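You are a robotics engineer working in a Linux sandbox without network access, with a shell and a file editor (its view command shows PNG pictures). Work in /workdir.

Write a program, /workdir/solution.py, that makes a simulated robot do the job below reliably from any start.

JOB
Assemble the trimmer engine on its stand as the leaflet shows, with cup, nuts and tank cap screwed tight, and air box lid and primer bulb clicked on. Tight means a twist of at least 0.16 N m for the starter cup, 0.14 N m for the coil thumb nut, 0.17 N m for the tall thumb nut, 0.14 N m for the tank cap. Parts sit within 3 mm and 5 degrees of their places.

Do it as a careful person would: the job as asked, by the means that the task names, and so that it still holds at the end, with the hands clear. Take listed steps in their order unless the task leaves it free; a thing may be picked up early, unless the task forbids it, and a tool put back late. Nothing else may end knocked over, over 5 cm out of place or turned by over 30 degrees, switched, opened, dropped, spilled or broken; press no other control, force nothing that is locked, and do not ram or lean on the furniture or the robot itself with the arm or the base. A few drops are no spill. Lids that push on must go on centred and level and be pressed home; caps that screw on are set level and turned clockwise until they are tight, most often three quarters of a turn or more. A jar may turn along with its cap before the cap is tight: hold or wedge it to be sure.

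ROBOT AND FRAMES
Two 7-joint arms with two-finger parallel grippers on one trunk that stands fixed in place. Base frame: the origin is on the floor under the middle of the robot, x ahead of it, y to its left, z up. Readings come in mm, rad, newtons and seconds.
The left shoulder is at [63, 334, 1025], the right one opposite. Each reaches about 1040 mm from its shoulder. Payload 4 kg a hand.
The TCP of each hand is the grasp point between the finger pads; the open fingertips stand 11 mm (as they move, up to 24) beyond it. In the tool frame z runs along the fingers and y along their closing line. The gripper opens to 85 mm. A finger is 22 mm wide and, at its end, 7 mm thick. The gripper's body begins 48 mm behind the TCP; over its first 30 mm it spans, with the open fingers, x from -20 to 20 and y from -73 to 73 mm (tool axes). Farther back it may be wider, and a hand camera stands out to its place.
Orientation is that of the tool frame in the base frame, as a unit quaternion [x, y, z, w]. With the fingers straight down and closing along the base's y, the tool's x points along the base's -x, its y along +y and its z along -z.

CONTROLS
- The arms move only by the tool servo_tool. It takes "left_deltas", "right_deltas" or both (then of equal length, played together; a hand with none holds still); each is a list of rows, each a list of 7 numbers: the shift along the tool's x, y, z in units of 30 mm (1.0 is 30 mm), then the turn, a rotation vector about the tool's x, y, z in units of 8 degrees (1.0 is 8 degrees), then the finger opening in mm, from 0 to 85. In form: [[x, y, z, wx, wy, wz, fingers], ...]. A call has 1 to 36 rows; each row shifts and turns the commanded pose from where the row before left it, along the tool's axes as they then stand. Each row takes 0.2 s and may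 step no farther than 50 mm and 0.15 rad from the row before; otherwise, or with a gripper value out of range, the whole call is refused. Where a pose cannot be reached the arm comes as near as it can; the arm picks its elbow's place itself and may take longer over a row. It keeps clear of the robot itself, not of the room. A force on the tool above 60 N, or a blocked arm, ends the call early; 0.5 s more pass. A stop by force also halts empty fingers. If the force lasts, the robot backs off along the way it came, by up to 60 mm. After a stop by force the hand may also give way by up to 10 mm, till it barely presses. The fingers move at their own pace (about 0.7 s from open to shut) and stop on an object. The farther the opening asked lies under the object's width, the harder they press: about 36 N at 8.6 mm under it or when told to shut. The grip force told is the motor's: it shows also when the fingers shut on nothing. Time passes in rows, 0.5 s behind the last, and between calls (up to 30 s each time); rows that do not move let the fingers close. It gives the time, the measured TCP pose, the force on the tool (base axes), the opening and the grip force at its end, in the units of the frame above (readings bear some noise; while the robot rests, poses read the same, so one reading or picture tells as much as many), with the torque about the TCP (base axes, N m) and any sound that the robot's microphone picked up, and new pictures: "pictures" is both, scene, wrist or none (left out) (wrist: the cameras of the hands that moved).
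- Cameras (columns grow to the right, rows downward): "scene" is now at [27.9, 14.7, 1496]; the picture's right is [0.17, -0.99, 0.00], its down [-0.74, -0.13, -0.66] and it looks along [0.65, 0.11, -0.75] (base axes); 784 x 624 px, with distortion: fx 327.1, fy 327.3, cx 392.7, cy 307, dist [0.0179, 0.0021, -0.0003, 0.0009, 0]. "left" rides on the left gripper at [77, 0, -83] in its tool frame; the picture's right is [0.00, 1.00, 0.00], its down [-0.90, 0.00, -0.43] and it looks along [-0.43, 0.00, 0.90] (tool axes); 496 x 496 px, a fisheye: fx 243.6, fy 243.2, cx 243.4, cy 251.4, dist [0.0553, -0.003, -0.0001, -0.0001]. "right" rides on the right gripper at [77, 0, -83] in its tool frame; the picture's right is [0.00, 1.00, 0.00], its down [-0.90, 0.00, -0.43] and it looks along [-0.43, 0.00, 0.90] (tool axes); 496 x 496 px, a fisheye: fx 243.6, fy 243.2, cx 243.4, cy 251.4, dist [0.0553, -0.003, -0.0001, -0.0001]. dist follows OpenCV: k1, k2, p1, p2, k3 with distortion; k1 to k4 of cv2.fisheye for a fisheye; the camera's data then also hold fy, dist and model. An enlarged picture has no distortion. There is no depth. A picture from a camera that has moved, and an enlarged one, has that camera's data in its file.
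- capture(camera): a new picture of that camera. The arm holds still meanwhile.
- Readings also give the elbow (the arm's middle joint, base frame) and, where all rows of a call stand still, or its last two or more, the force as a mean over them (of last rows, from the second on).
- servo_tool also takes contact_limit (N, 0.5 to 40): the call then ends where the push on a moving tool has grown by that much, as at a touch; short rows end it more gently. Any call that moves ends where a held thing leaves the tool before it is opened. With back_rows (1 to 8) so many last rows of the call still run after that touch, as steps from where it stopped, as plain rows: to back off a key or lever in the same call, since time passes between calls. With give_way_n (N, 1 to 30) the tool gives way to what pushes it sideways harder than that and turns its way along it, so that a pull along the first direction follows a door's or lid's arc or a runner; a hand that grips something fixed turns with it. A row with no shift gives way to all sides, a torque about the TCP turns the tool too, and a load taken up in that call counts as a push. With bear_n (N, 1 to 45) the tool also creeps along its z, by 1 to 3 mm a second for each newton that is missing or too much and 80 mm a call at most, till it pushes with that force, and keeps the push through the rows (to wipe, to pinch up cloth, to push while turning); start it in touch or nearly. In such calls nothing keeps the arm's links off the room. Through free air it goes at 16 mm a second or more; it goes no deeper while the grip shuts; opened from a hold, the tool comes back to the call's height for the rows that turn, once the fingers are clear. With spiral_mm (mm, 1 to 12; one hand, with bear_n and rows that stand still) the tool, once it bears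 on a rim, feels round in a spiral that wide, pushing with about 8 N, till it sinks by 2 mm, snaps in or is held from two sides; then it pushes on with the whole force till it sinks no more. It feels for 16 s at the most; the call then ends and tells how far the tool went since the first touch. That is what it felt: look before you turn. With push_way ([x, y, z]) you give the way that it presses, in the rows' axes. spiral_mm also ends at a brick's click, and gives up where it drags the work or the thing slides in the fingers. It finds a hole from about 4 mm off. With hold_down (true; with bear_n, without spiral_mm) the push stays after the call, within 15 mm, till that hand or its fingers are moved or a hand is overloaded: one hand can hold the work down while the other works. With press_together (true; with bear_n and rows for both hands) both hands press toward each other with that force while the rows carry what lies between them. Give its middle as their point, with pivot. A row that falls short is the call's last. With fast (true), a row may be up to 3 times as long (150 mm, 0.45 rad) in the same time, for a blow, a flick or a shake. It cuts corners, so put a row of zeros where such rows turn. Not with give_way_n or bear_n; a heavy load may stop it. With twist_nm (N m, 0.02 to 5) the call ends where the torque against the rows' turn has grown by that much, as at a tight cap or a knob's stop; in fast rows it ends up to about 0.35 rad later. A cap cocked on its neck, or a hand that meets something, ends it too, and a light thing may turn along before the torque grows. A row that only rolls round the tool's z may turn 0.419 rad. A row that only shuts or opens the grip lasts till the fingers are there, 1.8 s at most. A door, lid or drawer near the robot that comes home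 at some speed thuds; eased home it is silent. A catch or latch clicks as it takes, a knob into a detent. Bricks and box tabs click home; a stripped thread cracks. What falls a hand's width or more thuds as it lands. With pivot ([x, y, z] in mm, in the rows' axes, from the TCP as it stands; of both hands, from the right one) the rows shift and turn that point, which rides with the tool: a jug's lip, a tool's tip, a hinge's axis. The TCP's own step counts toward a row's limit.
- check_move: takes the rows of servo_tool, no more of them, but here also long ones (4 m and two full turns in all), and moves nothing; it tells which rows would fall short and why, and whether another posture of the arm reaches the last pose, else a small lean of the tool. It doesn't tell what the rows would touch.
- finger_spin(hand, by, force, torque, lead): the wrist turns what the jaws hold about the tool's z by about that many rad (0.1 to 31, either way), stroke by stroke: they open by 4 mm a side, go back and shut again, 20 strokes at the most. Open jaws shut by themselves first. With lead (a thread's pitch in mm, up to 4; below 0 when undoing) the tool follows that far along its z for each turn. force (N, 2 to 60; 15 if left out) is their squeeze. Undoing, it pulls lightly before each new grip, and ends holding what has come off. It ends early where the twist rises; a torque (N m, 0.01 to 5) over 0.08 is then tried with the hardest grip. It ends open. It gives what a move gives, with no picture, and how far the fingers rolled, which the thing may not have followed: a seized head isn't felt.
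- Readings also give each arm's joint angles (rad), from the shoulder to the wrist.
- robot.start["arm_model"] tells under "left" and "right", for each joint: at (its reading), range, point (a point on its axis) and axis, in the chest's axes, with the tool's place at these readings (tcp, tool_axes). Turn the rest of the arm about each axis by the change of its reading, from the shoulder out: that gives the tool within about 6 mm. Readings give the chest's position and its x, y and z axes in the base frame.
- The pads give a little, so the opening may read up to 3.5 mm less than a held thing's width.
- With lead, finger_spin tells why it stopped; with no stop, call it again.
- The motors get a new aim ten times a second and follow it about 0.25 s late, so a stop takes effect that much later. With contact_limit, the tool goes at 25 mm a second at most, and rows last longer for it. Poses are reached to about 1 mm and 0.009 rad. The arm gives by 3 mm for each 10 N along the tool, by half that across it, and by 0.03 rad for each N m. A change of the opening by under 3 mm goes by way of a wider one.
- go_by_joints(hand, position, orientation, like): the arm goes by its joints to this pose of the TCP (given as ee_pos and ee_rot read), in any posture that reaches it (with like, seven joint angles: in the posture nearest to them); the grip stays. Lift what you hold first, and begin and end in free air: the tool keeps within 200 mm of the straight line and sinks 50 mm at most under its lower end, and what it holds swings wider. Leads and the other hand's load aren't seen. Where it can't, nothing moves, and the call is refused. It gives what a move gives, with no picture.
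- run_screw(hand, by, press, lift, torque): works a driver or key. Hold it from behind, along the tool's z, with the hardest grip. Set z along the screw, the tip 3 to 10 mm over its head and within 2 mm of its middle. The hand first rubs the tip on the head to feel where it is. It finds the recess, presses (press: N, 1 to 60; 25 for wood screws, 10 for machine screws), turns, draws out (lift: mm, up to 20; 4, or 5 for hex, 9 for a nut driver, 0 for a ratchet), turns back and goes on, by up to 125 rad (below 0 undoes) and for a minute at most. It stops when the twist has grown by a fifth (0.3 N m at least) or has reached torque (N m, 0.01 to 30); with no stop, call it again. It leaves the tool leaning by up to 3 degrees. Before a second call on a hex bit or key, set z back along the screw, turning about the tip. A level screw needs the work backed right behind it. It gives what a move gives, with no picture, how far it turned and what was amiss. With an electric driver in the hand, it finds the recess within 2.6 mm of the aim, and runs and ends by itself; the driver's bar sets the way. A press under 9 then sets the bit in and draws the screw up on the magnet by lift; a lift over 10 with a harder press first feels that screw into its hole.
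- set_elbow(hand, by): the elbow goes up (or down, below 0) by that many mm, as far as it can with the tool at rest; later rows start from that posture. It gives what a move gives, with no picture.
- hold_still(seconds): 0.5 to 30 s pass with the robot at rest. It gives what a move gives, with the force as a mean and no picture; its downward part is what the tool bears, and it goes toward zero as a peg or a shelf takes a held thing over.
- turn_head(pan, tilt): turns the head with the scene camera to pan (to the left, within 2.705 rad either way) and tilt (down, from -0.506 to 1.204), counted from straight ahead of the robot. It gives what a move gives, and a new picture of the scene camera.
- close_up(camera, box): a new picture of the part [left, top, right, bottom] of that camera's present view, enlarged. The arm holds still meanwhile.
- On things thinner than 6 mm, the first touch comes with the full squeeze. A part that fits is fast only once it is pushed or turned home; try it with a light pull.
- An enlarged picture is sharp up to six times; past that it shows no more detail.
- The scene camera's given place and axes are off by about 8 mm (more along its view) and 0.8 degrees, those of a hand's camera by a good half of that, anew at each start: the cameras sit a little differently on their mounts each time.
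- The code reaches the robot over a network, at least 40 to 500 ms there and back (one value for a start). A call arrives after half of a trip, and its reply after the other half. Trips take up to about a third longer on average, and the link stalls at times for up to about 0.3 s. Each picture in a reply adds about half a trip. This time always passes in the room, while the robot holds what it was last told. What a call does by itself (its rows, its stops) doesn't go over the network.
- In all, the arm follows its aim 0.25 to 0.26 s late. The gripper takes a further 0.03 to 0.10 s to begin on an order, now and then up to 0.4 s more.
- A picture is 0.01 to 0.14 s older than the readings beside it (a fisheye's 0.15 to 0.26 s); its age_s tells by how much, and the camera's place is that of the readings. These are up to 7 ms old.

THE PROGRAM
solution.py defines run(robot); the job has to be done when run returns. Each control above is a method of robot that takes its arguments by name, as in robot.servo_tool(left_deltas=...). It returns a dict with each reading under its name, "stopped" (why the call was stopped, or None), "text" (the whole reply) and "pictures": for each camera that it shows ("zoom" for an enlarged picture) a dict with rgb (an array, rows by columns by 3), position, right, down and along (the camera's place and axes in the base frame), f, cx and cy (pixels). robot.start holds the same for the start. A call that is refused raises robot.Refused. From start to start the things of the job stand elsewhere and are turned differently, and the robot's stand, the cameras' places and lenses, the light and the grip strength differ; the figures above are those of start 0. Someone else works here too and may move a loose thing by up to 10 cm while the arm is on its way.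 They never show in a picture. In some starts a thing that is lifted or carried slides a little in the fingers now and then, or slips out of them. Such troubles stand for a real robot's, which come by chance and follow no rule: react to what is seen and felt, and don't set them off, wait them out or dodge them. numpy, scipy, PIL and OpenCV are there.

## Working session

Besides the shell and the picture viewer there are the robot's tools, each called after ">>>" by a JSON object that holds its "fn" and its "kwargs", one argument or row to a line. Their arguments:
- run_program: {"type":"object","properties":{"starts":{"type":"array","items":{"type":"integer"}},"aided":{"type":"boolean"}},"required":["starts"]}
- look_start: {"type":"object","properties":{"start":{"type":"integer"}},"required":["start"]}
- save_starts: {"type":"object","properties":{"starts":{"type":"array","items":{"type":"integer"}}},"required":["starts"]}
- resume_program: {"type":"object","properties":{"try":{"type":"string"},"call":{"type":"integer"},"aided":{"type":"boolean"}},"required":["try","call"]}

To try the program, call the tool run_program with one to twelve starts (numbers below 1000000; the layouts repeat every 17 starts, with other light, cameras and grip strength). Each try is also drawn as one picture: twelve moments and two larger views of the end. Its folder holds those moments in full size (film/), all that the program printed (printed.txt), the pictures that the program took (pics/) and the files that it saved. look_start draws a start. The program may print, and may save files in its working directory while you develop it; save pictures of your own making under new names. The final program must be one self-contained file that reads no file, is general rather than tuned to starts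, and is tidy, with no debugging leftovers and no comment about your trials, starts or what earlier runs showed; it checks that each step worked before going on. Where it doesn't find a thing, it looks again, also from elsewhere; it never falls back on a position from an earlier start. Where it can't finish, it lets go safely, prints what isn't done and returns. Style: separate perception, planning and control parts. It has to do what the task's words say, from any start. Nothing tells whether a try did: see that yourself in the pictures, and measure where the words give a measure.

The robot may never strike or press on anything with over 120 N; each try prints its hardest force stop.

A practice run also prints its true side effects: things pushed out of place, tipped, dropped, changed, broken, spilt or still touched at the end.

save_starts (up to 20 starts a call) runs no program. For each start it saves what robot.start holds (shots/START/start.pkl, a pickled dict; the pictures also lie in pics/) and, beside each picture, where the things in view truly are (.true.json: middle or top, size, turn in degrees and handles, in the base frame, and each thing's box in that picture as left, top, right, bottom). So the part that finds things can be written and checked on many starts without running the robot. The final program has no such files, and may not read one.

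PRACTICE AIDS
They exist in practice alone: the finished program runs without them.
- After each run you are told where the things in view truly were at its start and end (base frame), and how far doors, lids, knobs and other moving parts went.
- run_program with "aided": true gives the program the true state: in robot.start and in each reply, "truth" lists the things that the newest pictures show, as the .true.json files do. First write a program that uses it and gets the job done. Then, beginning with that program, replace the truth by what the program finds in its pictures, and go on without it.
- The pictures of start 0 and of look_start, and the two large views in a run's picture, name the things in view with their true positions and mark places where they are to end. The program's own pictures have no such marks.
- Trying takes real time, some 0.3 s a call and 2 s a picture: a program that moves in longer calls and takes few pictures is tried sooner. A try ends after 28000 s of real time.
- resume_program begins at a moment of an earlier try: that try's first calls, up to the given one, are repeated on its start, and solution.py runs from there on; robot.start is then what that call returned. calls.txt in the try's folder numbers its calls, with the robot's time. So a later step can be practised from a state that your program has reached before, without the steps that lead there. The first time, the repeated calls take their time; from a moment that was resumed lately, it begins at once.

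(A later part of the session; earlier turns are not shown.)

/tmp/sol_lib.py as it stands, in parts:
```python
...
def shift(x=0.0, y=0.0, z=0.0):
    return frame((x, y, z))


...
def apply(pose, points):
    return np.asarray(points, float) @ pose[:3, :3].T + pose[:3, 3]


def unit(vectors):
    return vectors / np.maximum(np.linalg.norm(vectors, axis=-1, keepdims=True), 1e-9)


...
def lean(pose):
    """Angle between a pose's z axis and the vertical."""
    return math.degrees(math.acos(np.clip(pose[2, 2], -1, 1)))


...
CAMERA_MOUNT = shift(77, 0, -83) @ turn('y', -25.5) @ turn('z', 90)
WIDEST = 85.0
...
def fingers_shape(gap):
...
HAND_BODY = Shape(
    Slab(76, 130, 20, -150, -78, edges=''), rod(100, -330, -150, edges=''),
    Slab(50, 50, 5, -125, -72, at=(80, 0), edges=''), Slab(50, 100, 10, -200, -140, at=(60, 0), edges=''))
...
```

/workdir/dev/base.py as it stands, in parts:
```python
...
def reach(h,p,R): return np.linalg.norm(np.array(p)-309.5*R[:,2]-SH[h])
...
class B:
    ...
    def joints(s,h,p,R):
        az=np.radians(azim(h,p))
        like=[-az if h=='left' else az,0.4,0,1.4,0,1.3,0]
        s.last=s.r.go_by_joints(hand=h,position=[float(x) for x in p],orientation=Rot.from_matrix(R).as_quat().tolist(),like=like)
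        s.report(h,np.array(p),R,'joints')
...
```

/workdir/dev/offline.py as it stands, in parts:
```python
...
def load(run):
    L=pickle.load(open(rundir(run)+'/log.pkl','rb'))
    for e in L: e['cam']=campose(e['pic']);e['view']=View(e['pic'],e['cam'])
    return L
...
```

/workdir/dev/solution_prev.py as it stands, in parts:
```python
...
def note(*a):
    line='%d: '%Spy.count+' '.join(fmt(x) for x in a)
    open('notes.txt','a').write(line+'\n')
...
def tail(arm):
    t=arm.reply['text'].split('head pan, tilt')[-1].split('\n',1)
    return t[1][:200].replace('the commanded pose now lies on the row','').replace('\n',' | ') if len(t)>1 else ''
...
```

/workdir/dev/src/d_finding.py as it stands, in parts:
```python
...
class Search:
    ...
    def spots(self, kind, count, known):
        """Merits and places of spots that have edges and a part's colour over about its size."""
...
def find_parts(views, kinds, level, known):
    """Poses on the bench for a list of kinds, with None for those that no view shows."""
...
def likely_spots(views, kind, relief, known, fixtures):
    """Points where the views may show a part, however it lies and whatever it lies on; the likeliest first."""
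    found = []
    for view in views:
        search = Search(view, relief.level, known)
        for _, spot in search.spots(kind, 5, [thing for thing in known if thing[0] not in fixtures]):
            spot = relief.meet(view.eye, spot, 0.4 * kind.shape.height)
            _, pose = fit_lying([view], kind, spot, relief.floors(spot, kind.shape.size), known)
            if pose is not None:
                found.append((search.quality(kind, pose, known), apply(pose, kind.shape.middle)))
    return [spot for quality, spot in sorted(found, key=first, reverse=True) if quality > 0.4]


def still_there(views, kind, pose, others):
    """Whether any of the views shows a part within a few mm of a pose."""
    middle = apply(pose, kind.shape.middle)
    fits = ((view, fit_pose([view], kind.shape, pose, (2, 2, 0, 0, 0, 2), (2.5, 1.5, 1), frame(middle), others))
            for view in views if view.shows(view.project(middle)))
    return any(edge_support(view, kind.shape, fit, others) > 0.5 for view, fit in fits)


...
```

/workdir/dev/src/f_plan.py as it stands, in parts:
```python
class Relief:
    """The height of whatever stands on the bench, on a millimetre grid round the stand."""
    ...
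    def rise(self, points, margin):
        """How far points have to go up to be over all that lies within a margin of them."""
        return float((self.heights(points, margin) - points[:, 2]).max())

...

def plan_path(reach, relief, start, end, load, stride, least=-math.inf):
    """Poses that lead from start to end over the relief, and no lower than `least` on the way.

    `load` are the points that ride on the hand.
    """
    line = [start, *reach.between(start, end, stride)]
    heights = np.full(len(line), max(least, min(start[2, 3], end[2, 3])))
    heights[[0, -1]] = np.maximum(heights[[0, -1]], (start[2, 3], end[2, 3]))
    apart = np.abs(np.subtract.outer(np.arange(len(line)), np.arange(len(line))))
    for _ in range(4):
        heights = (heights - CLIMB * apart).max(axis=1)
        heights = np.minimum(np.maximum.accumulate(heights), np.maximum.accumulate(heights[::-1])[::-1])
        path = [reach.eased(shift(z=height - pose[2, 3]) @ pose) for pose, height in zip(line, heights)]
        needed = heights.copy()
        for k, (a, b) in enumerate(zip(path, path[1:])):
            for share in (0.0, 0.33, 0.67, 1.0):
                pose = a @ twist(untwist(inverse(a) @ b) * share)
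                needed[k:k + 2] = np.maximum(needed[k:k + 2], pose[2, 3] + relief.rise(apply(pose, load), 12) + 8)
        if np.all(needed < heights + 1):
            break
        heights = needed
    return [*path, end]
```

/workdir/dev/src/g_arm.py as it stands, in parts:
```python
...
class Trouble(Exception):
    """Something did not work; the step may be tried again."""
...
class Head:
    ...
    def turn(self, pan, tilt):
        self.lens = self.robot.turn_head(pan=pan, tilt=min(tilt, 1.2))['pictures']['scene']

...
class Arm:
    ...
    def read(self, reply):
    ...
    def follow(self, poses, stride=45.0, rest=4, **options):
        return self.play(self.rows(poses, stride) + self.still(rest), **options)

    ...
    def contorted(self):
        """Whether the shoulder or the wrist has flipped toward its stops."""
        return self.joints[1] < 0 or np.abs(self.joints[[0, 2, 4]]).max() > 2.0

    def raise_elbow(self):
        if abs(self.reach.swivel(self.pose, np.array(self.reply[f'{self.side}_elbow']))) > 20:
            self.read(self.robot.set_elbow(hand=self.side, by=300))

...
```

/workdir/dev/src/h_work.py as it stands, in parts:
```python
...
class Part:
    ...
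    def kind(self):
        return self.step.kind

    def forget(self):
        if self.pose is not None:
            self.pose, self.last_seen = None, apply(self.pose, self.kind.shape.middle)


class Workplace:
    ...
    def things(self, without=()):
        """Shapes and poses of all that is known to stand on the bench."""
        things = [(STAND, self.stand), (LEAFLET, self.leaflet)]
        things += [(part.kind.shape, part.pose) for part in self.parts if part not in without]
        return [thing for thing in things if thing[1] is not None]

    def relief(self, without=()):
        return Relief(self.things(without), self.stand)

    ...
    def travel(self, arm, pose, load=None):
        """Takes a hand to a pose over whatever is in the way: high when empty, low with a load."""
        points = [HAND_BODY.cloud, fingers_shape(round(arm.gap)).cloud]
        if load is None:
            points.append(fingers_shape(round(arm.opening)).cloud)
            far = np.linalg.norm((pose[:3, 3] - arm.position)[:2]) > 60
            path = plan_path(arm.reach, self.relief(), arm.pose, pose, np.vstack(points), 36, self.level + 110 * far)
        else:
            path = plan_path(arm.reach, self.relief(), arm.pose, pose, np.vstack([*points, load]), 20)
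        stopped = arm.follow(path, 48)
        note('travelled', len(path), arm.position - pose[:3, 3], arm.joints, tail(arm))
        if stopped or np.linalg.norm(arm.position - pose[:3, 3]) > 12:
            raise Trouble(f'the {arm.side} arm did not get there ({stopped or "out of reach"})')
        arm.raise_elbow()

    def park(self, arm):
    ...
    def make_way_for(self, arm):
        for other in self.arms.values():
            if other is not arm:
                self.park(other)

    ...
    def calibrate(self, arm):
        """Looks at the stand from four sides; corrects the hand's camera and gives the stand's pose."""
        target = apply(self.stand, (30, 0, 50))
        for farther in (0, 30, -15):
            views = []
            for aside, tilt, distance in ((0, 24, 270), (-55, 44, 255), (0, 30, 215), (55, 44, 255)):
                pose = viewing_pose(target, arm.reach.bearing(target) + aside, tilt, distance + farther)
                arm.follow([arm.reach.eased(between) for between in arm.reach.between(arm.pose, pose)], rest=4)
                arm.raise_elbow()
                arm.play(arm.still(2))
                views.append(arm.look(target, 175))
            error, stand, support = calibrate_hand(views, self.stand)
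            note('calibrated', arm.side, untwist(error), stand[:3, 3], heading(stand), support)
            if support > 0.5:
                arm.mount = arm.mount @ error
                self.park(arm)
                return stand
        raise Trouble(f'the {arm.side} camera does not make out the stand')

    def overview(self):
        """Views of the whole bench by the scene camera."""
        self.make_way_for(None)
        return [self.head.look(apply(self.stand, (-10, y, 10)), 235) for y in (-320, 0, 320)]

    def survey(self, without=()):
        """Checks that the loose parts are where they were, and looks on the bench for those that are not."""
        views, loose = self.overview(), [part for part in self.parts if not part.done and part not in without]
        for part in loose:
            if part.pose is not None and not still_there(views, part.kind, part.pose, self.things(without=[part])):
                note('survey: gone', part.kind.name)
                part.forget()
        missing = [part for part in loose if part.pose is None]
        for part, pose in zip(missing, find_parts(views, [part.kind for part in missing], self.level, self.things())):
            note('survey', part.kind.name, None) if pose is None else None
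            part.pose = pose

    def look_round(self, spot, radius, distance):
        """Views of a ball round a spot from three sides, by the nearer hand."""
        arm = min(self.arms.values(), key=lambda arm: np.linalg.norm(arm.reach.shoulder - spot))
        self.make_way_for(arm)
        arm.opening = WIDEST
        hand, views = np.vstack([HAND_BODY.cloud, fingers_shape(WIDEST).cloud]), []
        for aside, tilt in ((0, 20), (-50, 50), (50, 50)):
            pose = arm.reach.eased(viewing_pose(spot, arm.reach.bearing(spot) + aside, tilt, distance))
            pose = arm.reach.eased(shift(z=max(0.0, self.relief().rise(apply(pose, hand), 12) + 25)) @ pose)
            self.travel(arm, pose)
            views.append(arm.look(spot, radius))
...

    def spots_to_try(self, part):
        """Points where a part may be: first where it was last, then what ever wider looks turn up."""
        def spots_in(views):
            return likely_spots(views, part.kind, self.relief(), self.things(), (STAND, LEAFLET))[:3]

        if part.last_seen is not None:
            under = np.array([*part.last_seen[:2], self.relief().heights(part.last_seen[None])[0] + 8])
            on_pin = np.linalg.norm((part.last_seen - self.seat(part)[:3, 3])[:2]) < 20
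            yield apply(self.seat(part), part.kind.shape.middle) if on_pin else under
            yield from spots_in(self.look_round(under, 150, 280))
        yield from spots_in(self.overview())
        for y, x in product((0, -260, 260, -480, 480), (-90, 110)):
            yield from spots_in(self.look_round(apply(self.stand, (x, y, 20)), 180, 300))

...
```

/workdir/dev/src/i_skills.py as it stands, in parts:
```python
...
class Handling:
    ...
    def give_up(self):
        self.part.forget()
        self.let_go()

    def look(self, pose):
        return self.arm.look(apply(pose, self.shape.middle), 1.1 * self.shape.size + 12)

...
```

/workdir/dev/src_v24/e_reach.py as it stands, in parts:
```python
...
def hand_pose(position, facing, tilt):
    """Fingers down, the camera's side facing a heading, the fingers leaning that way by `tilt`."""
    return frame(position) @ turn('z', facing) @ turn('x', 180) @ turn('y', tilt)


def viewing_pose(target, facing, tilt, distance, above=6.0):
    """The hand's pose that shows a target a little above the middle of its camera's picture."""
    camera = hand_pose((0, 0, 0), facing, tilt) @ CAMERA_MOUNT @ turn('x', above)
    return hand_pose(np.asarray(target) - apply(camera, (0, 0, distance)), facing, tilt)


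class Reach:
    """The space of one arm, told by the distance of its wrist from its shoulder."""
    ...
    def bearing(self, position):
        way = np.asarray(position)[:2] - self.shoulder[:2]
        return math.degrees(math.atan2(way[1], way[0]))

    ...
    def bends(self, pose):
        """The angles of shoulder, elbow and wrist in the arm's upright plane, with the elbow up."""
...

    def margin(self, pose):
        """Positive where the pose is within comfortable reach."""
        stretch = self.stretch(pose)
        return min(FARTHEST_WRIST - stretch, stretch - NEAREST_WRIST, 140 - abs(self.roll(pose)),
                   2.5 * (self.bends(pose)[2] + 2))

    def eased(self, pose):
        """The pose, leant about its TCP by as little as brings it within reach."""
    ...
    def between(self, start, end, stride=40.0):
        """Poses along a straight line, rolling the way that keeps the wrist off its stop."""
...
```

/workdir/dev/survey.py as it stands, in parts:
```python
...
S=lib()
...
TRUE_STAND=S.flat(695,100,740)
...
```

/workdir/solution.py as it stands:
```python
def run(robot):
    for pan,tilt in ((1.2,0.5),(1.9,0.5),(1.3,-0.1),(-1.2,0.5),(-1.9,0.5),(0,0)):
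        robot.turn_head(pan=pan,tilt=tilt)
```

```bash
cd /workdir/dev; python3 - <<'E'
import re
def sub(f,a,b,n=1):
    s=open(f).read(); assert s.count(a)>=1,(f,a); open(f,'w').write(s.replace(a,b) if n==0 else s.replace(a,b,n))
sub('src/e_reach.py','''def viewing_pose(target, facing, tilt, distance, above=6.0):
    """The hand's pose that shows a target a little above the middle of its camera's picture."""
    camera = hand_pose((0, 0, 0), facing, tilt) @ CAMERA_MOUNT @ turn('x', above)
''','''def viewing_pose(target, facing, tilt, distance, above=6.0, beside=0.0):
    """The hand's pose that shows a target some degrees above and beside the middle of its camera's picture."""
    camera = hand_pose((0, 0, 0), facing, tilt) @ CAMERA_MOUNT @ turn('x', above) @ turn('y', beside)
''')
sub('src/e_reach.py','''    def margin(self, pose):''','''    def side_lean(self, pose):
        """How far the fingers lean across the way from the shoulder. The elbow swings out with it."""
        return math.degrees(math.asin(np.clip(pose[:3, 2] @ turn('z', self.bearing(pose[:3, 3]))[:3, 1], -1, 1)))

    def margin(self, pose):''')
sub('src/e_reach.py','''                   2.5 * (self.bends(pose)[2] + 2))''','''                   2.5 * (self.bends(pose)[2] - 10), 2.5 * (38 - abs(self.side_lean(pose))))''')
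sub('src/f_plan.py','''def plan_path(''','''def plan_looks(reach, relief, spot, distance):
    """Three poses from which a hand's camera sees a spot from different sides, with the arm at ease."""
    hand, options = np.vstack([HAND_BODY.cloud, fingers_shape(WIDEST).cloud]), []
    for tilt in sorted(range(-10, 51, 5), key=lambda tilt: abs(tilt - 20)):
        poses = [viewing_pose(spot, reach.bearing(spot), tilt, distance, *off) for off in ((6, 0), (22, -24), (22, 24))]
        options.append([shift(z=max(0.0, relief.rise(apply(pose, hand), 12) + 25)) @ pose for pose in poses])
    return [reach.eased(pose) for pose in max(options, key=lambda poses: min(50, *map(reach.margin, poses)))]


def plan_path(''')
sub('src/g_arm.py','''return self.joints[1] < 0 or np.abs''','''return self.joints[[1, 5]].min() < 0 or np.abs''')
sub('src/h_work.py','''        stopped = arm.follow(path, 48)
        note('travelled', len(path), arm.position - pose[:3, 3], arm.joints, tail(arm))
        if stopped or np.linalg.norm(arm.position - pose[:3, 3]) > 12:
            raise Trouble(f'the {arm.side} arm did not get there ({stopped or "out of reach"})')
        arm.raise_elbow()
''','''        swing = abs(arm.reach.side_lean(pose) - arm.reach.side_lean(arm.pose))
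        for leg in np.array_split(path, min(1 + int(swing / 25), len(path))):
            stopped = arm.follow(leg, 48)
            note('travelled', len(leg), arm.position - leg[-1][:3, 3], arm.joints, round(arm.reply[arm.side + '_elbow'][1]), tail(arm))
            if stopped or np.linalg.norm(arm.position - leg[-1][:3, 3]) > 12:
                raise Trouble(f'the {arm.side} arm did not get there ({stopped or "out of reach"})')
            arm.raise_elbow()
''')
sub('src/h_work.py','''                arm.follow([arm.reach.eased(between) for between in arm.reach.between(arm.pose, pose)], rest=4)
                arm.raise_elbow()
''','''                self.travel(arm, arm.reach.eased(pose))
''')
s=open('src/h_work.py').read()
a=s.index('    def survey('); b=s.index('    def spots_to_try')
s=s[:a]+'''    def survey(self, without=()):
        """Checks that the loose parts are where they were, and looks on the bench for those that are not."""
        views = self.overview()
        missing = [part for part in self.parts if not part.done and part not in without
                   and (part.pose is None or not still_there(views, part.kind, part.pose, self.things([part])))]
        found = find_parts(views, [part.kind for part in missing], self.level, self.things(without=missing))
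        note('survey', [(part.kind.name, None if pose is None else pose[:3, 3].round().tolist()) for part, pose in zip(missing, found) if pose is None or len(missing) < 10])
        for part, pose in zip(missing, found):
            if pose is not None:
                part.pose = pose

    def look_round(self, spot, radius, distance):
        """Views of a ball round a spot from three sides, by the nearer hand."""
        arm, views = min(self.arms.values(), key=lambda arm: np.linalg.norm(arm.reach.shoulder - spot)), []
        self.make_way_for(arm)
        arm.opening = WIDEST
        for pose in plan_looks(arm.reach, self.relief(), spot, distance):
            self.travel(arm, pose)
            views.append(arm.look(spot, radius))
        return views

'''+s[b:]
open('src/h_work.py','w').write(s)
sub('src/d_finding.py','''    return [spot for quality, spot in sorted(found, key=first, reverse=True) if quality > 0.4]
''','''    spots = []
    for quality, spot in sorted(found, key=first, reverse=True):
        if quality > 0.4 and all(np.linalg.norm(spot - other) > kind.shape.size for other in spots):
            spots.append(spot)
    return spots
''')
sub('src/i_skills.py','''            part.forget()
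    return part.done''','''            part.forget()
            with suppress(Trouble):
                place.survey(without=[part])
    return part.done''')
E
cat > tlook.py <<'E'
from survey import *
lay=pickle.load(open('layouts.pkl','rb'))
reaches={'left':S.Reach((60,330,1025)),'right':S.Reach((60,-330,1025))}
lf,P=lay[0]
rel=S.Relief([(S.STAND,TRUE_STAND),(S.LEAFLET,lf)]+[(x.kind.shape,p) for x,p in zip(S.STEPS,P)],TRUE_STAND)
for d in (205,290):
  for x in (490,600,750,900,1000):
    o=[]
    for y in (-400,-200,0,100,330,600):
        sp=np.array([x,y,750.]); r=min(reaches.values(),key=lambda r:np.linalg.norm(r.shoulder-sp))
        ps=S.plan_looks(r,rel,sp,d)
        dirs=[S.unit(S.apply(p@S.CAMERA_MOUNT,(0,0,0))-sp) for p in ps]
        o.append('t%3d m%3d z%3d a%2d'%(np.sign(ps[0][0,2])*(180-S.lean(ps[0])),min(map(r.margin,ps)),ps[0][2,3]-740,np.degrees(np.arccos(dirs[1]@dirs[2]))))
    print(d,x,' | '.join(o))
E
python3 tlook.py; python3 tplan.py | cut -c1-600 | grep -c NONE; python3 tplan.py 0 6
```

```text
205 490 t  0 m 73 z120 a47 | t  4 m 53 z119 a48 | t  4 m 74 z119 a48 | t  4 m 61 z119 a48 | t  0 m 72 z120 a47 | t  4 m 66 z119 a48
205 600 t  9 m 50 z117 a47 | t  9 m 52 z117 a48 | t  9 m 73 z117 a47 | t  9 m 60 z117 a48 | t  4 m 74 z119 a48 | t  9 m 65 z117 a48
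205 750 t 15 m 64 z114 a48 | t 15 m 66 z114 a48 | t 20 m 59 z110 a42 | t 20 m 51 z157 a40 | t 15 m 63 z114 a47 | t 20 m 51 z110 a48
205 900 t 24 m 56 z106 a47 | t 24 m 49 z106 a47 | t 35 m 34 z102 a39 | t 30 m 45 z102 a42 | t 24 m 59 z106 a44 | t 30 m 44 z101 a46
205 1000 t 35 m 24 z 95 a48 | t 35 m 17 z 95 a48 | t 45 m 10 z109 a41 | t 39 m 25 z134 a39 | t 35 m 22 z135 a48 | t 39 m 19 z 88 a47
290 490 t  9 m 50 z200 a48 | t  9 m 61 z200 a47 | t 15 m 58 z199 a48 | t 15 m 51 z199 a48 | t  4 m 85 z201 a48 | t 15 m 53 z199 a47
290 600 t 15 m 58 z199 a47 | t 15 m 60 z199 a47 | t 15 m 74 z199 a48 | t 14 m 65 z199 a48 | t 15 m 57 z199 a47 | t 15 m 68 z199 a47
290 750 t 20 m 60 z195 a47 | t 20 m 62 z195 a47 | t 20 m 77 z195 a47 | t 20 m 68 z195 a48 | t 20 m 59 z195 a47 | t 20 m 72 z195 a47
290 900 t 24 m 46 z190 a47 | t 30 m 42 z184 a48 | t 30 m 31 z184 a47 | t 30 m 49 z184 a47 | t 24 m 48 z190 a47 | t 30 m 51 z184 a48
290 1000 t 35 m 34 z177 a48 | t 35 m 28 z177 a48 | t 40 m 21 z168 a48 | t 39 m 20 z168 a48 | t 35 m 36 z177 a48 | t 39 m 24 z168 a47
0
2620 1229
0 9s flyw l0 t8 r-1/0 m6/6 | cup l0 t8 r0/19 m6/6 |    FAST l0 t8 r50 m6 | spac l0 t8 r0/6 m6/4 | spac l0 t20 r33/10 m6/4 | coil l0 t12 r55/18 m6/1 | nut l0 t8 r3/16 m6/6 |    FAST l0 t12 r46 m6 | nut l0 t12 r0/20 m6/6 |    FAST l0 t12 r40 m6 | bulb r0 t8 r3/13 m6/6 |    FAST r0 t8 r13 m6 | filt r0 t16 r-27/-24 m6/6 | lid r0 t16 r1/-24 m6/6 |    FAST r0 t16 r-24 m6 | moun l0 t8 r-1/-1 m6/2 | moun l0 t8 r-1/0 m6/2 | tank l1 t8 r-1/29 m6/6 | cap l0 t8 r2/19 m6/4 |    FAST l0 t8 r49 m4 | cove l0 t8 r-16/9 m6/6 | star r0 t20 r13/-14 m6/6 | nut r1 t28 r-1/22 m6/6 |    FAST l1 t8 r44 m6 | nut r0 t16 r-1/50 m6/6 |    FAST l1 t8 r44 m6
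6 6s flyw l0 t8 r-1/0 m6/6 | cup l0 t8 r1/19 m6/6 | spac l0 t8 r-3/6 m6/4 | spac l0 t20 r27/10 m6/4 | coil l0 t12 r27/18 m6/1 | nut l0 t8 r1/16 m6/6 | nut l0 t12 r2/20 m6/6 | bulb r0 t8 r4/13 m6/6 | filt r0 t16 r-19/-24 m1/6 | lid r0 t16 r-3/-24 m6/6 | moun l0 t8 r0/-1 m6/2 | moun l0 t8 r2/0 m6/2 | tank l1 t24 r-9/39 m6/6 | cap l0 t8 r2/19 m6/4 | cove l0 t8 r-4/0 m6/6 | star r0 t20 r23/-14 m6/6 | nut r1 t24 r-2/22 m6/6 | nut r0 t16 r4/50 m6/6
```

```bash
cd /workdir/dev; cat > build.py <<'E'
import sys,glob,re
src=''.join(open(f).read() for f in sorted(glob.glob('/workdir/dev/src/*.py')))
if len(sys.argv)==1:
    src=''.join(l for l in src.splitlines(True) if not re.match(r'\s*(note|state|dump)\(',l))
for t in sys.argv[1:]: src+='\n\n'+open('/workdir/dev/'+t).read()
compile(src,'solution.py','exec')
open('/workdir/solution.py','w').write(src)
E
python3 build.py && grep -nE '\b(note|state|dump|tail)\(' ../solution.py; python3 build.py harness.py; free -m
```

```text
               total        used        free      shared  buff/cache   available
Mem:            3987         366        3568          13         275        3621
Swap:              0           0           0
```

>>> {"fn": "run_program", "kwargs": {
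  "starts": [18,19,20,21,22,23],
  "aided": true
}}

```text
start 18: the program ran to its end; ended at 4256 s after 2778 calls; force stops 0; side effects: none; picture: runs/027_start18/film.png
truly, at the start (base frame, mm): finned flywheel middle [568.0, 331.0, 754.0], turned -118.0 degrees; coil spacer middle [616.0, 202.0, 745.0], turned -87.0 degrees; coil spacer middle [569.0, 114.0, 745.0], turned -106.0 degrees; ignition coil middle [534.0, -108.0, 749.0], turned -81.0 degrees; fan cover middle [772.0, 367.0, 771.0], turned -85.0 degrees; pull starter middle [779.0, -144.0, 756.0], turned -86.0 degrees; pleated filter middle [647.0, -102.0, 749.0], turned -125.0 degrees; tank mount middle [511.0, 449.0, 749.0], turned -104.0 degrees; tank mount middle [652.0, 446.0, 749.0], turned -99.0 degrees; fuel tank middle [756.0, 524.0, 773.0], turned -87.0 degrees; starter cup middle [563.0, 206.0, 748.0], turned -89.0 degrees; coil thumb nut middle [609.0, 95.0, 751.0], turned -122.0 degrees; coil thumb nut middle [588.0, -12.0, 751.0], turned -63.0 degrees; tall thumb nut middle [869.0, -182.0, 752.0], turned -79.0 degrees; tall thumb nut middle [722.0, -306.0, 752.0], turned -59.0 degrees; air box lid middle [632.0, -251.0, 750.0], turned -76.0 degrees
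truly, at the end (base frame, mm): finned flywheel middle [695.0, 100.0, 817.0], turned -138.0 degrees; coil spacer middle [757.0, 126.0, 805.0], turned -106.0 degrees; ignition coil middle [757.0, 100.0, 819.0], turned -90.0 degrees; fan cover middle [716.0, 100.0, 831.0], turned -90.0 degrees; pull starter middle [681.0, 100.0, 869.0], turned -90.0 degrees; pleated filter middle [761.0, -16.0, 795.0], turned -90.0 degrees; tank mount middle [769.0, 222.0, 769.0], turned -134.0 degrees; tank mount middle [661.0, 222.0, 769.0], turned -135.0 degrees; fuel tank middle [715.0, 222.0, 801.0], turned -91.0 degrees; starter cup middle [695.0, 100.0, 840.0], turned -70.0 degrees; coil thumb nut middle [757.0, 74.0, 829.0], turned -155.0 degrees; coil thumb nut middle [757.0, 126.0, 829.0], turned -81.0 degrees; tall thumb nut middle [695.0, 164.0, 871.0], turned -140.0 degrees; tall thumb nut middle [695.0, 36.0, 871.0], turned 21.0 degrees; air box lid middle [761.0, -16.0, 799.0], turned -90.0 degrees; primer bulb middle [691.0, -16.0, 796.0], turned -73.0 degrees
starter cup: tightened to 0.23 N m
coil thumb nut: tightened to 0.19 N m
coil thumb nut: tightened to 0.17 N m
fuel tank: the left arm did not get there (stopped in row 9 (left hand): the held thing left the tool; the commanded pose is now the measured one)
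tank cap: tightened to 0.22 N m
tall thumb nut: tightened to 0.22 N m
tall thumb nut: tightened to 0.20 N m
The engine is assembled.

start 19: the program ran to its end; ended at 3441 s after 2008 calls; force stops 0; side effects: none; picture: runs/027_start19/film.png
truly, at the start (base frame, mm): finned flywheel middle [572.0, 323.0, 754.0], turned -86.0 degrees; coil spacer middle [614.0, 167.0, 745.0], turned -77.0 degrees; coil spacer middle [559.0, 156.0, 745.0], turned -55.0 degrees; ignition coil middle [543.0, -85.0, 749.0], turned -97.0 degrees; fan cover middle [728.0, 344.0, 771.0], turned -71.0 degrees; pull starter middle [841.0, -159.0, 756.0], turned -88.0 degrees; pleated filter middle [727.0, -145.0, 749.0], turned -117.0 degrees; tank mount middle [615.0, 471.0, 749.0], turned -127.0 degrees; tank mount middle [545.0, 511.0, 749.0], turned -95.0 degrees; fuel tank middle [867.0, 515.0, 773.0], turned -72.0 degrees; starter cup middle [536.0, 221.0, 748.0], turned -88.0 degrees; coil thumb nut middle [581.0, 40.0, 751.0], turned -84.0 degrees; coil thumb nut middle [602.0, -93.0, 751.0], turned -75.0 degrees; tall thumb nut middle [750.0, -331.0, 752.0], turned -57.0 degrees; tall thumb nut middle [694.0, -343.0, 752.0], turned -80.0 degrees; air box lid middle [662.0, -252.0, 750.0], turned -113.0 degrees
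truly, at the end (base frame, mm): finned flywheel middle [694.0, 100.0, 817.0], turned -91.0 degrees; coil spacer middle [756.0, 74.0, 805.0], turned -72.0 degrees; coil spacer middle [757.0, 126.0, 805.0], turned -30.0 degrees; ignition coil middle [757.0, 100.0, 819.0], turned -91.0 degrees; fan cover middle [716.0, 100.0, 831.0], turned -91.0 degrees; pull starter middle [681.0, 100.0, 869.0], turned -90.0 degrees; pleated filter middle [761.0, -16.0, 795.0], turned -90.0 degrees; tank mount middle [661.0, 222.0, 769.0], turned -147.0 degrees; tank mount middle [769.0, 222.0, 769.0], turned -123.0 degrees; fuel tank middle [842.0, 396.0, 768.0], turned 120.0 degrees; starter cup middle [695.0, 100.0, 840.0], turned -71.0 degrees; coil thumb nut middle [757.0, 126.0, 829.0], turned -110.0 degrees; coil thumb nut middle [757.0, 74.0, 829.0], turned -87.0 degrees; tall thumb nut middle [695.0, 164.0, 871.0], turned -100.0 degrees; tall thumb nut middle [695.0, 36.0, 871.0], turned 1.0 degrees; air box lid middle [761.0, -16.0, 800.0], turned -90.0 degrees
flywheel: the left arm did not get there (stopped in row 11 (left hand): the held thing left the tool; the commanded pose is now the measured one)
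starter cup: tightened to 0.25 N m
coil thumb nut: tightened to 0.19 N m
coil thumb nut: tightened to 0.16 N m
fuel tank: the left arm did not get there (stopped in row 11 (left hand): the held thing left the tool; the commanded pose is now the measured one)
fuel tank: no hand can get at it
fuel tank: no hand can get at it
fuel tank: no hand can get at it
fuel tank: no hand can get at it
fuel tank: no hand can get at it
fuel tank: no hand can get at it
fuel tank: no hand can get at it
fuel tank: no hand can get at it
fuel tank: no hand can get at it
fuel tank: no hand can get at it
fuel tank: no hand can get at it
fuel tank: no hand can get at it
fuel tank: no hand can get at it
tank cap: no hand can get at it
tank cap: no hand can get at it
tank cap: no hand can get at it
tank cap: no hand can get at it
tank cap: no hand can get at it
tank cap: no hand can get at it
tank cap: no hand can get at it
tank cap: no hand can get at it
tank cap: no hand can get at it
tank cap: no hand can get at it
tank cap: no hand can get at it
tank cap: no hand can get at it
tank cap: no hand can get at it
tall thumb nut: tightened to 0.22 N m
tall thumb nut: tightened to 0.23 N m
The engine is assembled.

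start 20: the program ran to its end; ended at 2014 s after 1054 calls; force stops 0; side effects: none; picture: runs/027_start20/film.png
truly, at the start (base frame, mm): finned flywheel middle [590.0, 325.0, 754.0], turned -73.0 degrees; coil spacer middle [593.0, 41.0, 745.0], turned -92.0 degrees; coil spacer middle [532.0, 83.0, 745.0], turned -123.0 degrees; ignition coil middle [591.0, -81.0, 749.0], turned -66.0 degrees; fan cover middle [765.0, 373.0, 771.0], turned -100.0 degrees; pull starter middle [782.0, -146.0, 756.0], turned -92.0 degrees; pleated filter middle [671.0, -130.0, 749.0], turned -92.0 degrees; tank mount middle [608.0, 466.0, 749.0], turned -77.0 degrees; tank mount middle [540.0, 470.0, 749.0], turned -81.0 degrees; fuel tank middle [817.0, 549.0, 773.0], turned -91.0 degrees; starter cup middle [581.0, 222.0, 748.0], turned -78.0 degrees; coil thumb nut middle [601.0, 87.0, 751.0], turned -116.0 degrees; coil thumb nut middle [534.0, 30.0, 751.0], turned -60.0 degrees; tall thumb nut middle [747.0, -259.0, 752.0], turned -58.0 degrees; tall thumb nut middle [735.0, -345.0, 752.0], turned -117.0 degrees; air box lid middle [644.0, -229.0, 750.0], turned -89.0 degrees
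truly, at the end (base frame, mm): finned flywheel middle [695.0, 100.0, 817.0], turned -94.0 degrees; coil spacer middle [757.0, 74.0, 805.0], turned -85.0 degrees; coil spacer middle [758.0, 126.0, 805.0], turned -103.0 degrees; ignition coil middle [757.0, 100.0, 819.0], turned -89.0 degrees; fan cover middle [716.0, 100.0, 831.0], turned -90.0 degrees; pull starter middle [682.0, 100.0, 869.0], turned -90.0 degrees; pleated filter middle [761.0, -16.0, 795.0], turned -90.0 degrees; tank mount middle [661.0, 222.0, 769.0], turned -91.0 degrees; tank mount middle [769.0, 222.0, 769.0], turned -104.0 degrees; fuel tank middle [715.0, 222.0, 801.0], turned -91.0 degrees; starter cup middle [695.0, 100.0, 840.0], turned -80.0 degrees; coil thumb nut middle [757.0, 126.0, 829.0], turned -148.0 degrees; coil thumb nut middle [757.0, 74.0, 829.0], turned -65.0 degrees; tall thumb nut middle [695.0, 36.0, 871.0], turned 11.0 degrees; tall thumb nut middle [695.0, 164.0, 871.0], turned -149.0 degrees; air box lid middle [761.0, -16.0, 799.0], turned -90.0 degrees
starter cup: it is not where it was
starter cup: tightened to 0.27 N m
coil thumb nut: tightened to 0.17 N m
coil thumb nut: tightened to 0.17 N m
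tank cap: tightened to 0.20 N m
tall thumb nut: tightened to 0.22 N m
tall thumb nut: tightened to 0.31 N m
The engine is assembled.

start 21: the program ran to its end; ended at 3904 s after 1962 calls; force stops 0; side effects: none; picture: runs/027_start21/film.png
truly, at the start (base frame, mm): finned flywheel middle [586.0, 338.0, 754.0], turned -85.0 degrees; coil spacer middle [617.0, 71.0, 745.0], turned -74.0 degrees; coil spacer middle [569.0, 130.0, 745.0], turned -73.0 degrees; ignition coil middle [589.0, -105.0, 749.0], turned -94.0 degrees; fan cover middle [755.0, 346.0, 771.0], turned -66.0 degrees; pull starter middle [857.0, -134.0, 756.0], turned -73.0 degrees; pleated filter middle [664.0, -113.0, 749.0], turned -78.0 degrees; tank mount middle [617.0, 425.0, 749.0], turned -98.0 degrees; tank mount middle [534.0, 536.0, 749.0], turned -78.0 degrees; fuel tank middle [829.0, 519.0, 773.0], turned -114.0 degrees; starter cup middle [578.0, 210.0, 748.0], turned -97.0 degrees; coil thumb nut middle [619.0, 143.0, 751.0], turned -112.0 degrees; coil thumb nut middle [559.0, 22.0, 751.0], turned -104.0 degrees; tall thumb nut middle [670.0, -258.0, 752.0], turned -112.0 degrees; tall thumb nut middle [782.0, -270.0, 752.0], turned -110.0 degrees; air box lid middle [650.0, -192.0, 750.0], turned -102.0 degrees
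truly, at the end (base frame, mm): finned flywheel middle [695.0, 100.0, 817.0], turned -104.0 degrees; coil spacer middle [617.0, 71.0, 745.0], turned -74.0 degrees; coil spacer middle [757.0, 126.0, 805.0], turned -62.0 degrees; ignition coil middle [758.0, 100.0, 819.0], turned -90.0 degrees; fan cover middle [715.0, 99.0, 831.0], turned -90.0 degrees; pull starter middle [682.0, 100.0, 869.0], turned -90.0 degrees; pleated filter middle [761.0, -16.0, 795.0], turned -90.0 degrees; tank mount middle [661.0, 222.0, 769.0], turned -136.0 degrees; tank mount middle [769.0, 222.0, 769.0], turned -91.0 degrees; fuel tank middle [715.0, 222.0, 801.0], turned -91.0 degrees; starter cup middle [695.0, 100.0, 840.0], turned -81.0 degrees; coil thumb nut middle [757.0, 74.0, 828.0], turned -36.0 degrees; coil thumb nut middle [757.0, 126.0, 829.0], turned -112.0 degrees; tall thumb nut middle [695.0, 36.0, 871.0], turned -41.0 degrees; tall thumb nut middle [695.0, 164.0, 871.0], turned -167.0 degrees; air box lid middle [761.0, -16.0, 799.0], turned -90.0 degrees
starter cup: tightened to 0.24 N m
coil spacer: no hand can get at it
coil spacer: no hand can get at it
coil spacer: no hand can get at it
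coil spacer: no hand can get at it
coil spacer: no hand can get at it
coil spacer: the fingers did not shut on it
coil spacer: no hand can get at it
coil spacer: no hand can get at it
coil spacer: no hand can get at it
coil spacer: no hand can get at it
coil spacer: no hand can get at it
coil spacer: no hand can get at it
coil spacer: no hand can get at it
coil spacer: no hand can get at it
coil thumb nut: tightened to 0.17 N m
coil thumb nut: tightened to 0.17 N m
fuel tank: it is not where it was
tank cap: tightened to 0.20 N m
tall thumb nut: tightened to 0.19 N m
tall thumb nut: tightened to 0.22 N m
The engine is assembled.

start 22: the program ran to its end; ended at 2321 s after 1033 calls; force stops 0; side effects: none; picture: runs/027_start22/film.png
truly, at the start (base frame, mm): finned flywheel middle [573.0, 345.0, 754.0], turned -94.0 degrees; coil spacer middle [600.0, 258.0, 745.0], turned -56.0 degrees; coil spacer middle [607.0, -9.0, 745.0], turned -97.0 degrees; ignition coil middle [579.0, -98.0, 749.0], turned -85.0 degrees; fan cover middle [747.0, 350.0, 771.0], turned -93.0 degrees; pull starter middle [861.0, -146.0, 756.0], turned -89.0 degrees; pleated filter middle [730.0, -94.0, 749.0], turned -85.0 degrees; tank mount middle [539.0, 429.0, 749.0], turned -111.0 degrees; tank mount middle [624.0, 557.0, 749.0], turned -96.0 degrees; fuel tank middle [745.0, 496.0, 773.0], turned -77.0 degrees; starter cup middle [538.0, 250.0, 748.0], turned -88.0 degrees; coil thumb nut middle [612.0, 116.0, 751.0], turned -115.0 degrees; coil thumb nut middle [522.0, 118.0, 751.0], turned -74.0 degrees; tall thumb nut middle [764.0, -228.0, 752.0], turned -84.0 degrees; tall thumb nut middle [919.0, -284.0, 752.0], turned -115.0 degrees; air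 box lid middle [636.0, -203.0, 750.0], turned -102.0 degrees
truly, at the end (base frame, mm): finned flywheel middle [695.0, 100.0, 817.0], turned -118.0 degrees; coil spacer middle [587.0, 299.0, 745.0], turned -63.0 degrees; coil spacer middle [756.0, 74.0, 805.0], turned -97.0 degrees; ignition coil middle [757.0, 100.0, 819.0], turned -92.0 degrees; fan cover middle [716.0, 100.0, 831.0], turned -90.0 degrees; pull starter middle [681.0, 100.0, 869.0], turned -90.0 degrees; pleated filter middle [761.0, -16.0, 795.0], turned -90.0 degrees; tank mount middle [661.0, 222.0, 769.0], turned -136.0 degrees; tank mount middle [769.0, 222.0, 769.0], turned -129.0 degrees; fuel tank middle [715.0, 222.0, 801.0], turned -91.0 degrees; starter cup middle [695.0, 100.0, 840.0], turned -66.0 degrees; coil thumb nut middle [757.0, 74.0, 829.0], turned -148.0 degrees; coil thumb nut middle [757.0, 126.0, 829.0], turned -55.0 degrees; tall thumb nut middle [695.0, 36.0, 871.0], turned -14.0 degrees; tall thumb nut middle [695.0, 164.0, 871.0], turned -121.0 degrees; air box lid middle [761.0, -16.0, 800.0], turned -90.0 degrees
starter cup: tightened to 0.25 N m
coil spacer: it is not where it was
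coil spacer: the left arm did not get there (stopped in row 8 (left hand): the held thing left the tool; the commanded pose is now the measured one)
coil spacer: no hand can get at it
coil spacer: no hand can get at it
coil spacer: no hand can get at it
coil spacer: no hand can get at it
coil spacer: no hand can get at it
coil spacer: no hand can get at it
coil spacer: no hand can get at it
coil spacer: no hand can get at it
coil spacer: no hand can get at it
coil spacer: no hand can get at it
coil spacer: no hand can get at it
coil spacer: no hand can get at it
coil thumb nut: tightened to 0.29 N m
coil thumb nut: tightened to 0.18 N m
tank cap: tightened to 0.20 N m
tall thumb nut: tightened to 0.21 N m
tall thumb nut: tightened to 0.34 N m
The engine is assembled.

start 23: the program ran to its end; ended at 1829 s after 947 calls; force stops 0; side effects: none; picture: runs/027_start23/film.png
truly, at the start (base frame, mm): finned flywheel middle [579.0, 346.0, 754.0], turned -107.0 degrees; coil spacer middle [610.0, 48.0, 745.0], turned -114.0 degrees; coil spacer middle [546.0, 91.0, 745.0], turned -78.0 degrees; ignition coil middle [571.0, -88.0, 749.0], turned -102.0 degrees; fan cover middle [766.0, 357.0, 771.0], turned -72.0 degrees; pull starter middle [820.0, -161.0, 756.0], turned -74.0 degrees; pleated filter middle [703.0, -88.0, 749.0], turned -89.0 degrees; tank mount middle [640.0, 432.0, 749.0], turned -84.0 degrees; tank mount middle [526.0, 478.0, 749.0], turned -86.0 degrees; fuel tank middle [862.0, 539.0, 773.0], turned -115.0 degrees; starter cup middle [569.0, 231.0, 748.0], turned -93.0 degrees; coil thumb nut middle [549.0, 28.0, 751.0], turned -93.0 degrees; coil thumb nut middle [599.0, -8.0, 751.0], turned -95.0 degrees;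 tall thumb nut middle [709.0, -270.0, 752.0], turned -99.0 degrees; tall thumb nut middle [776.0, -294.0, 752.0], turned -91.0 degrees; air box lid middle [636.0, -254.0, 750.0], turned -85.0 degrees
truly, at the end (base frame, mm): finned flywheel middle [695.0, 100.0, 817.0], turned -126.0 degrees; ignition coil middle [757.0, 100.0, 819.0], turned -90.0 degrees; fan cover middle [716.0, 99.0, 831.0], turned -90.0 degrees; pull starter middle [682.0, 100.0, 869.0], turned -90.0 degrees; pleated filter middle [761.0, -16.0, 795.0], turned -90.0 degrees; tank mount middle [661.0, 222.0, 769.0], turned -93.0 degrees; tank mount middle [769.0, 222.0, 769.0], turned -136.0 degrees; fuel tank middle [715.0, 222.0, 801.0], turned -92.0 degrees; starter cup middle [695.0, 100.0, 840.0], turned -75.0 degrees; coil thumb nut middle [757.0, 74.0, 829.0], turned -118.0 degrees; coil thumb nut middle [757.0, 126.0, 829.0], turned -117.0 degrees; tall thumb nut middle [695.0, 36.0, 871.0], turned -28.0 degrees; tall thumb nut middle [695.0, 164.0, 871.0], turned -134.0 degrees; air box lid middle [761.0, -16.0, 799.0], turned -90.0 degrees; primer bulb middle [691.0, -16.0, 796.0], turned -71.0 degrees; tank cap middle [715.0, 222.0, 829.0], turned -92.0 degrees
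starter cup: tightened to 0.23 N m
coil thumb nut: tightened to 0.20 N m
coil thumb nut: tightened to 0.19 N m
tank cap: tightened to 0.20 N m
tall thumb nut: tightened to 0.20 N m
tall thumb nut: tightened to 0.33 N m
The engine is assembled.
```

```bash
cd /workdir/dev; for s in 21 22; do echo == $s; grep -nE "####|TROUBLE|tried|truth|GAVE|survey|CRASH" ../runs/027_start$s/notes.txt | grep -B3 -A12 -m1 "no hand" | cut -c1-200; done; echo; for s in 18 19 20 21 22 23; do echo $s $(grep -c TROUBLE ../runs/027_start$s/notes.txt) $(grep -c SPIRAL ../runs/027_start$s/notes.txt) $(grep -c SLID ../runs/027_start$s/notes.txt) $(grep -c stroke ../runs/027_start$s/notes.txt)  $(grep -c TWISTS ../runs/027_start$s/notes.txt); done
```

```text
== 21
34:66: #### 1 starter cup Placing left tilt 8 8 grip 0 from [577.0 210.0 739.0] 0
47:83: #### 1 starter cup Screwing left tilt 8 8 grip 0 from [695.0 100.0 835.0] 0
78:124: #### 2 coil spacer Placing left tilt 8 8 grip 0 from [569.0 131.0 739.0] 0
90:140: TROUBLE no hand can get at it
92:144: survey []
96:150: tried [937.7 31.7 755.3] 0.76 [955.7 38.3 766.2] 2
97:150:    truth [([617, 71, 745], 0), ([758, 126, 805], 0)]
98:150: TROUBLE no hand can get at it
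100:154: survey []
104:160: tried [955.7 38.3 791.3] 0.69 [952.1 39.2 776.5] 0
105:160:    truth [([617, 71, 745], 0), ([758, 126, 805], 0)]
106:160: TROUBLE no hand can get at it
108:164: survey []
112:170: tried [952.1 39.2 779.3] 0.62 [946.0 39.6 778.4] 9
113:170:    truth [([617, 71, 745], 0), ([758, 126, 805], 0)]
114:170: TROUBLE no hand can get at it
== 22
118:170:    truth [([587, 299, 745], 0), ([607, -9, 745], 0)]
122:176: tried [770.9 230.2 766.4] 0.64 [776.4 226.8 758.9] 90
123:176:    truth [([587, 299, 745], 0), ([607, -9, 745], 0)]
124:176: TROUBLE no hand can get at it
126:180: survey []
130:186: tried [776.4 226.8 767.5] 0.41 [785.9 226.3 764.9] 90
131:186:    truth [([587, 299, 745], 0), ([607, -9, 745], 0)]
136:192:    truth [([587, 299, 745], 0), ([607, -9, 745], 0)]
140:198: tried [908.8 294.1 790.5] 0.58 [913.7 305.3 765.6] 0
141:198:    truth [([587, 299, 745], 0), ([607, -9, 745], 0)]
142:198: TROUBLE no hand can get at it
144:202: survey []
148:208: tried [913.7 305.3 767.7] 0.69 [909.9 304.7 779.3] 90
149:208:    truth [([587, 299, 745], 0), ([607, -9, 745], 0)]
150:208: TROUBLE no hand can get at it
152:212: survey []

18 1 1 0 164 50
19 28 1 2 130 19
20 1 4 0 124 9
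21 15 1 0 139 22
22 14 5 0 122 6
23 0 2 0 122 6
```

```bash
cd /workdir/dev; grep -E "####|TWISTS" ../runs/027_start18/notes.txt | awk '/####/{if(n)print "   tighten calls:",n; n=0; print substr($0,1,110)} /TWISTS/{n++} END{print n}'
```

```text
51: #### 0 flywheel Placing left tilt 8 8 grip 0 from [568.0 330.0 740.0] 0
67: #### 1 starter cup Placing left tilt 8 8 grip 0 from [563.0 206.0 740.0] 0
84: #### 1 starter cup Screwing left tilt 8 8 grip 0 from [695.0 100.0 836.0] 0
   tighten calls: 1
125: #### 2 coil spacer Placing left tilt 8 8 grip 0 from [569.0 114.0 740.0] 0
141: #### 3 coil spacer Placing right tilt 24 24 grip 0 from [616.0 202.0 740.0] 0
159: #### 4 ignition coil Placing left tilt 12 12 grip 0 from [533.0 -107.0 740.0] 0
175: #### 5 coil thumb nut Placing left tilt 8 8 grip 0 from [588.0 -11.0 740.0] 0
192: #### 5 coil thumb nut Screwing left tilt 12 12 grip 0 from [757.0 126.0 823.0] 0
   tighten calls: 10
667: #### 6 coil thumb nut Placing left tilt 12 12 grip 0 from [609.0 95.0 740.0] 0
685: #### 6 coil thumb nut Screwing left tilt 12 12 grip 0 from [757.0 74.0 823.0] 0
   tighten calls: 10
1252: #### 7 primer bulb Placing right tilt 8 8 grip 0 from [548.0 -265.0 740.0] 0
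1270: #### 7 primer bulb Pressing right tilt 8 8 grip 0 from [691.0 -16.0 786.0] 0
1279: #### 8 air filter Placing left tilt 20 20 grip 0 from [647.0 -102.0 740.0] 0
1297: #### 9 air box lid Placing right tilt 16 16 grip 0 from [632.0 -251.0 740.0] 0
1315: #### 9 air box lid Pressing right tilt 16 16 grip 0 from [761.0 -16.0 789.0] 0
1324: #### 10 tank mount Placing left tilt 8 8 grip 0 from [511.0 450.0 740.0] 0
1340: #### 11 tank mount Placing left tilt 8 8 grip 0 from [652.0 446.0 740.0] 0
1355: #### 12 fuel tank Placing left tilt 8 8 grip 1 from [756.0 524.0 740.0] 0
1387: #### 12 fuel tank Placing left tilt 8 8 grip 1 from [748.0 501.0 740.0] 0
1403: #### 13 tank cap Placing left tilt 8 8 grip 0 from [636.0 520.0 740.0] 0
1419: #### 13 tank cap Screwing left tilt 8 8 grip 0 from [715.0 222.0 826.0] 0
   tighten calls: 1
1448: #### 14 fan cover Placing left tilt 8 8 grip 0 from [752.0 366.0 740.0] 0
1463: #### 15 pull starter Placing right tilt 20 20 grip 0 from [793.0 -142.0 740.0] 0
1480: #### 16 tall thumb nut Placing right tilt 24 24 grip 1 from [869.0 -181.0 740.0] 0
1497: #### 16 tall thumb nut Screwing left tilt 8 8 grip 1 from [695.0 164.0 865.0] 0
   tighten calls: 26
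2657: #### 17 tall thumb nut Placing right tilt 16 16 grip 0 from [722.0 -306.0 740.0] 0
2675: #### 17 tall thumb nut Screwing left tilt 8 8 grip 1 from [695.0 36.0 865.0] 0
2
```

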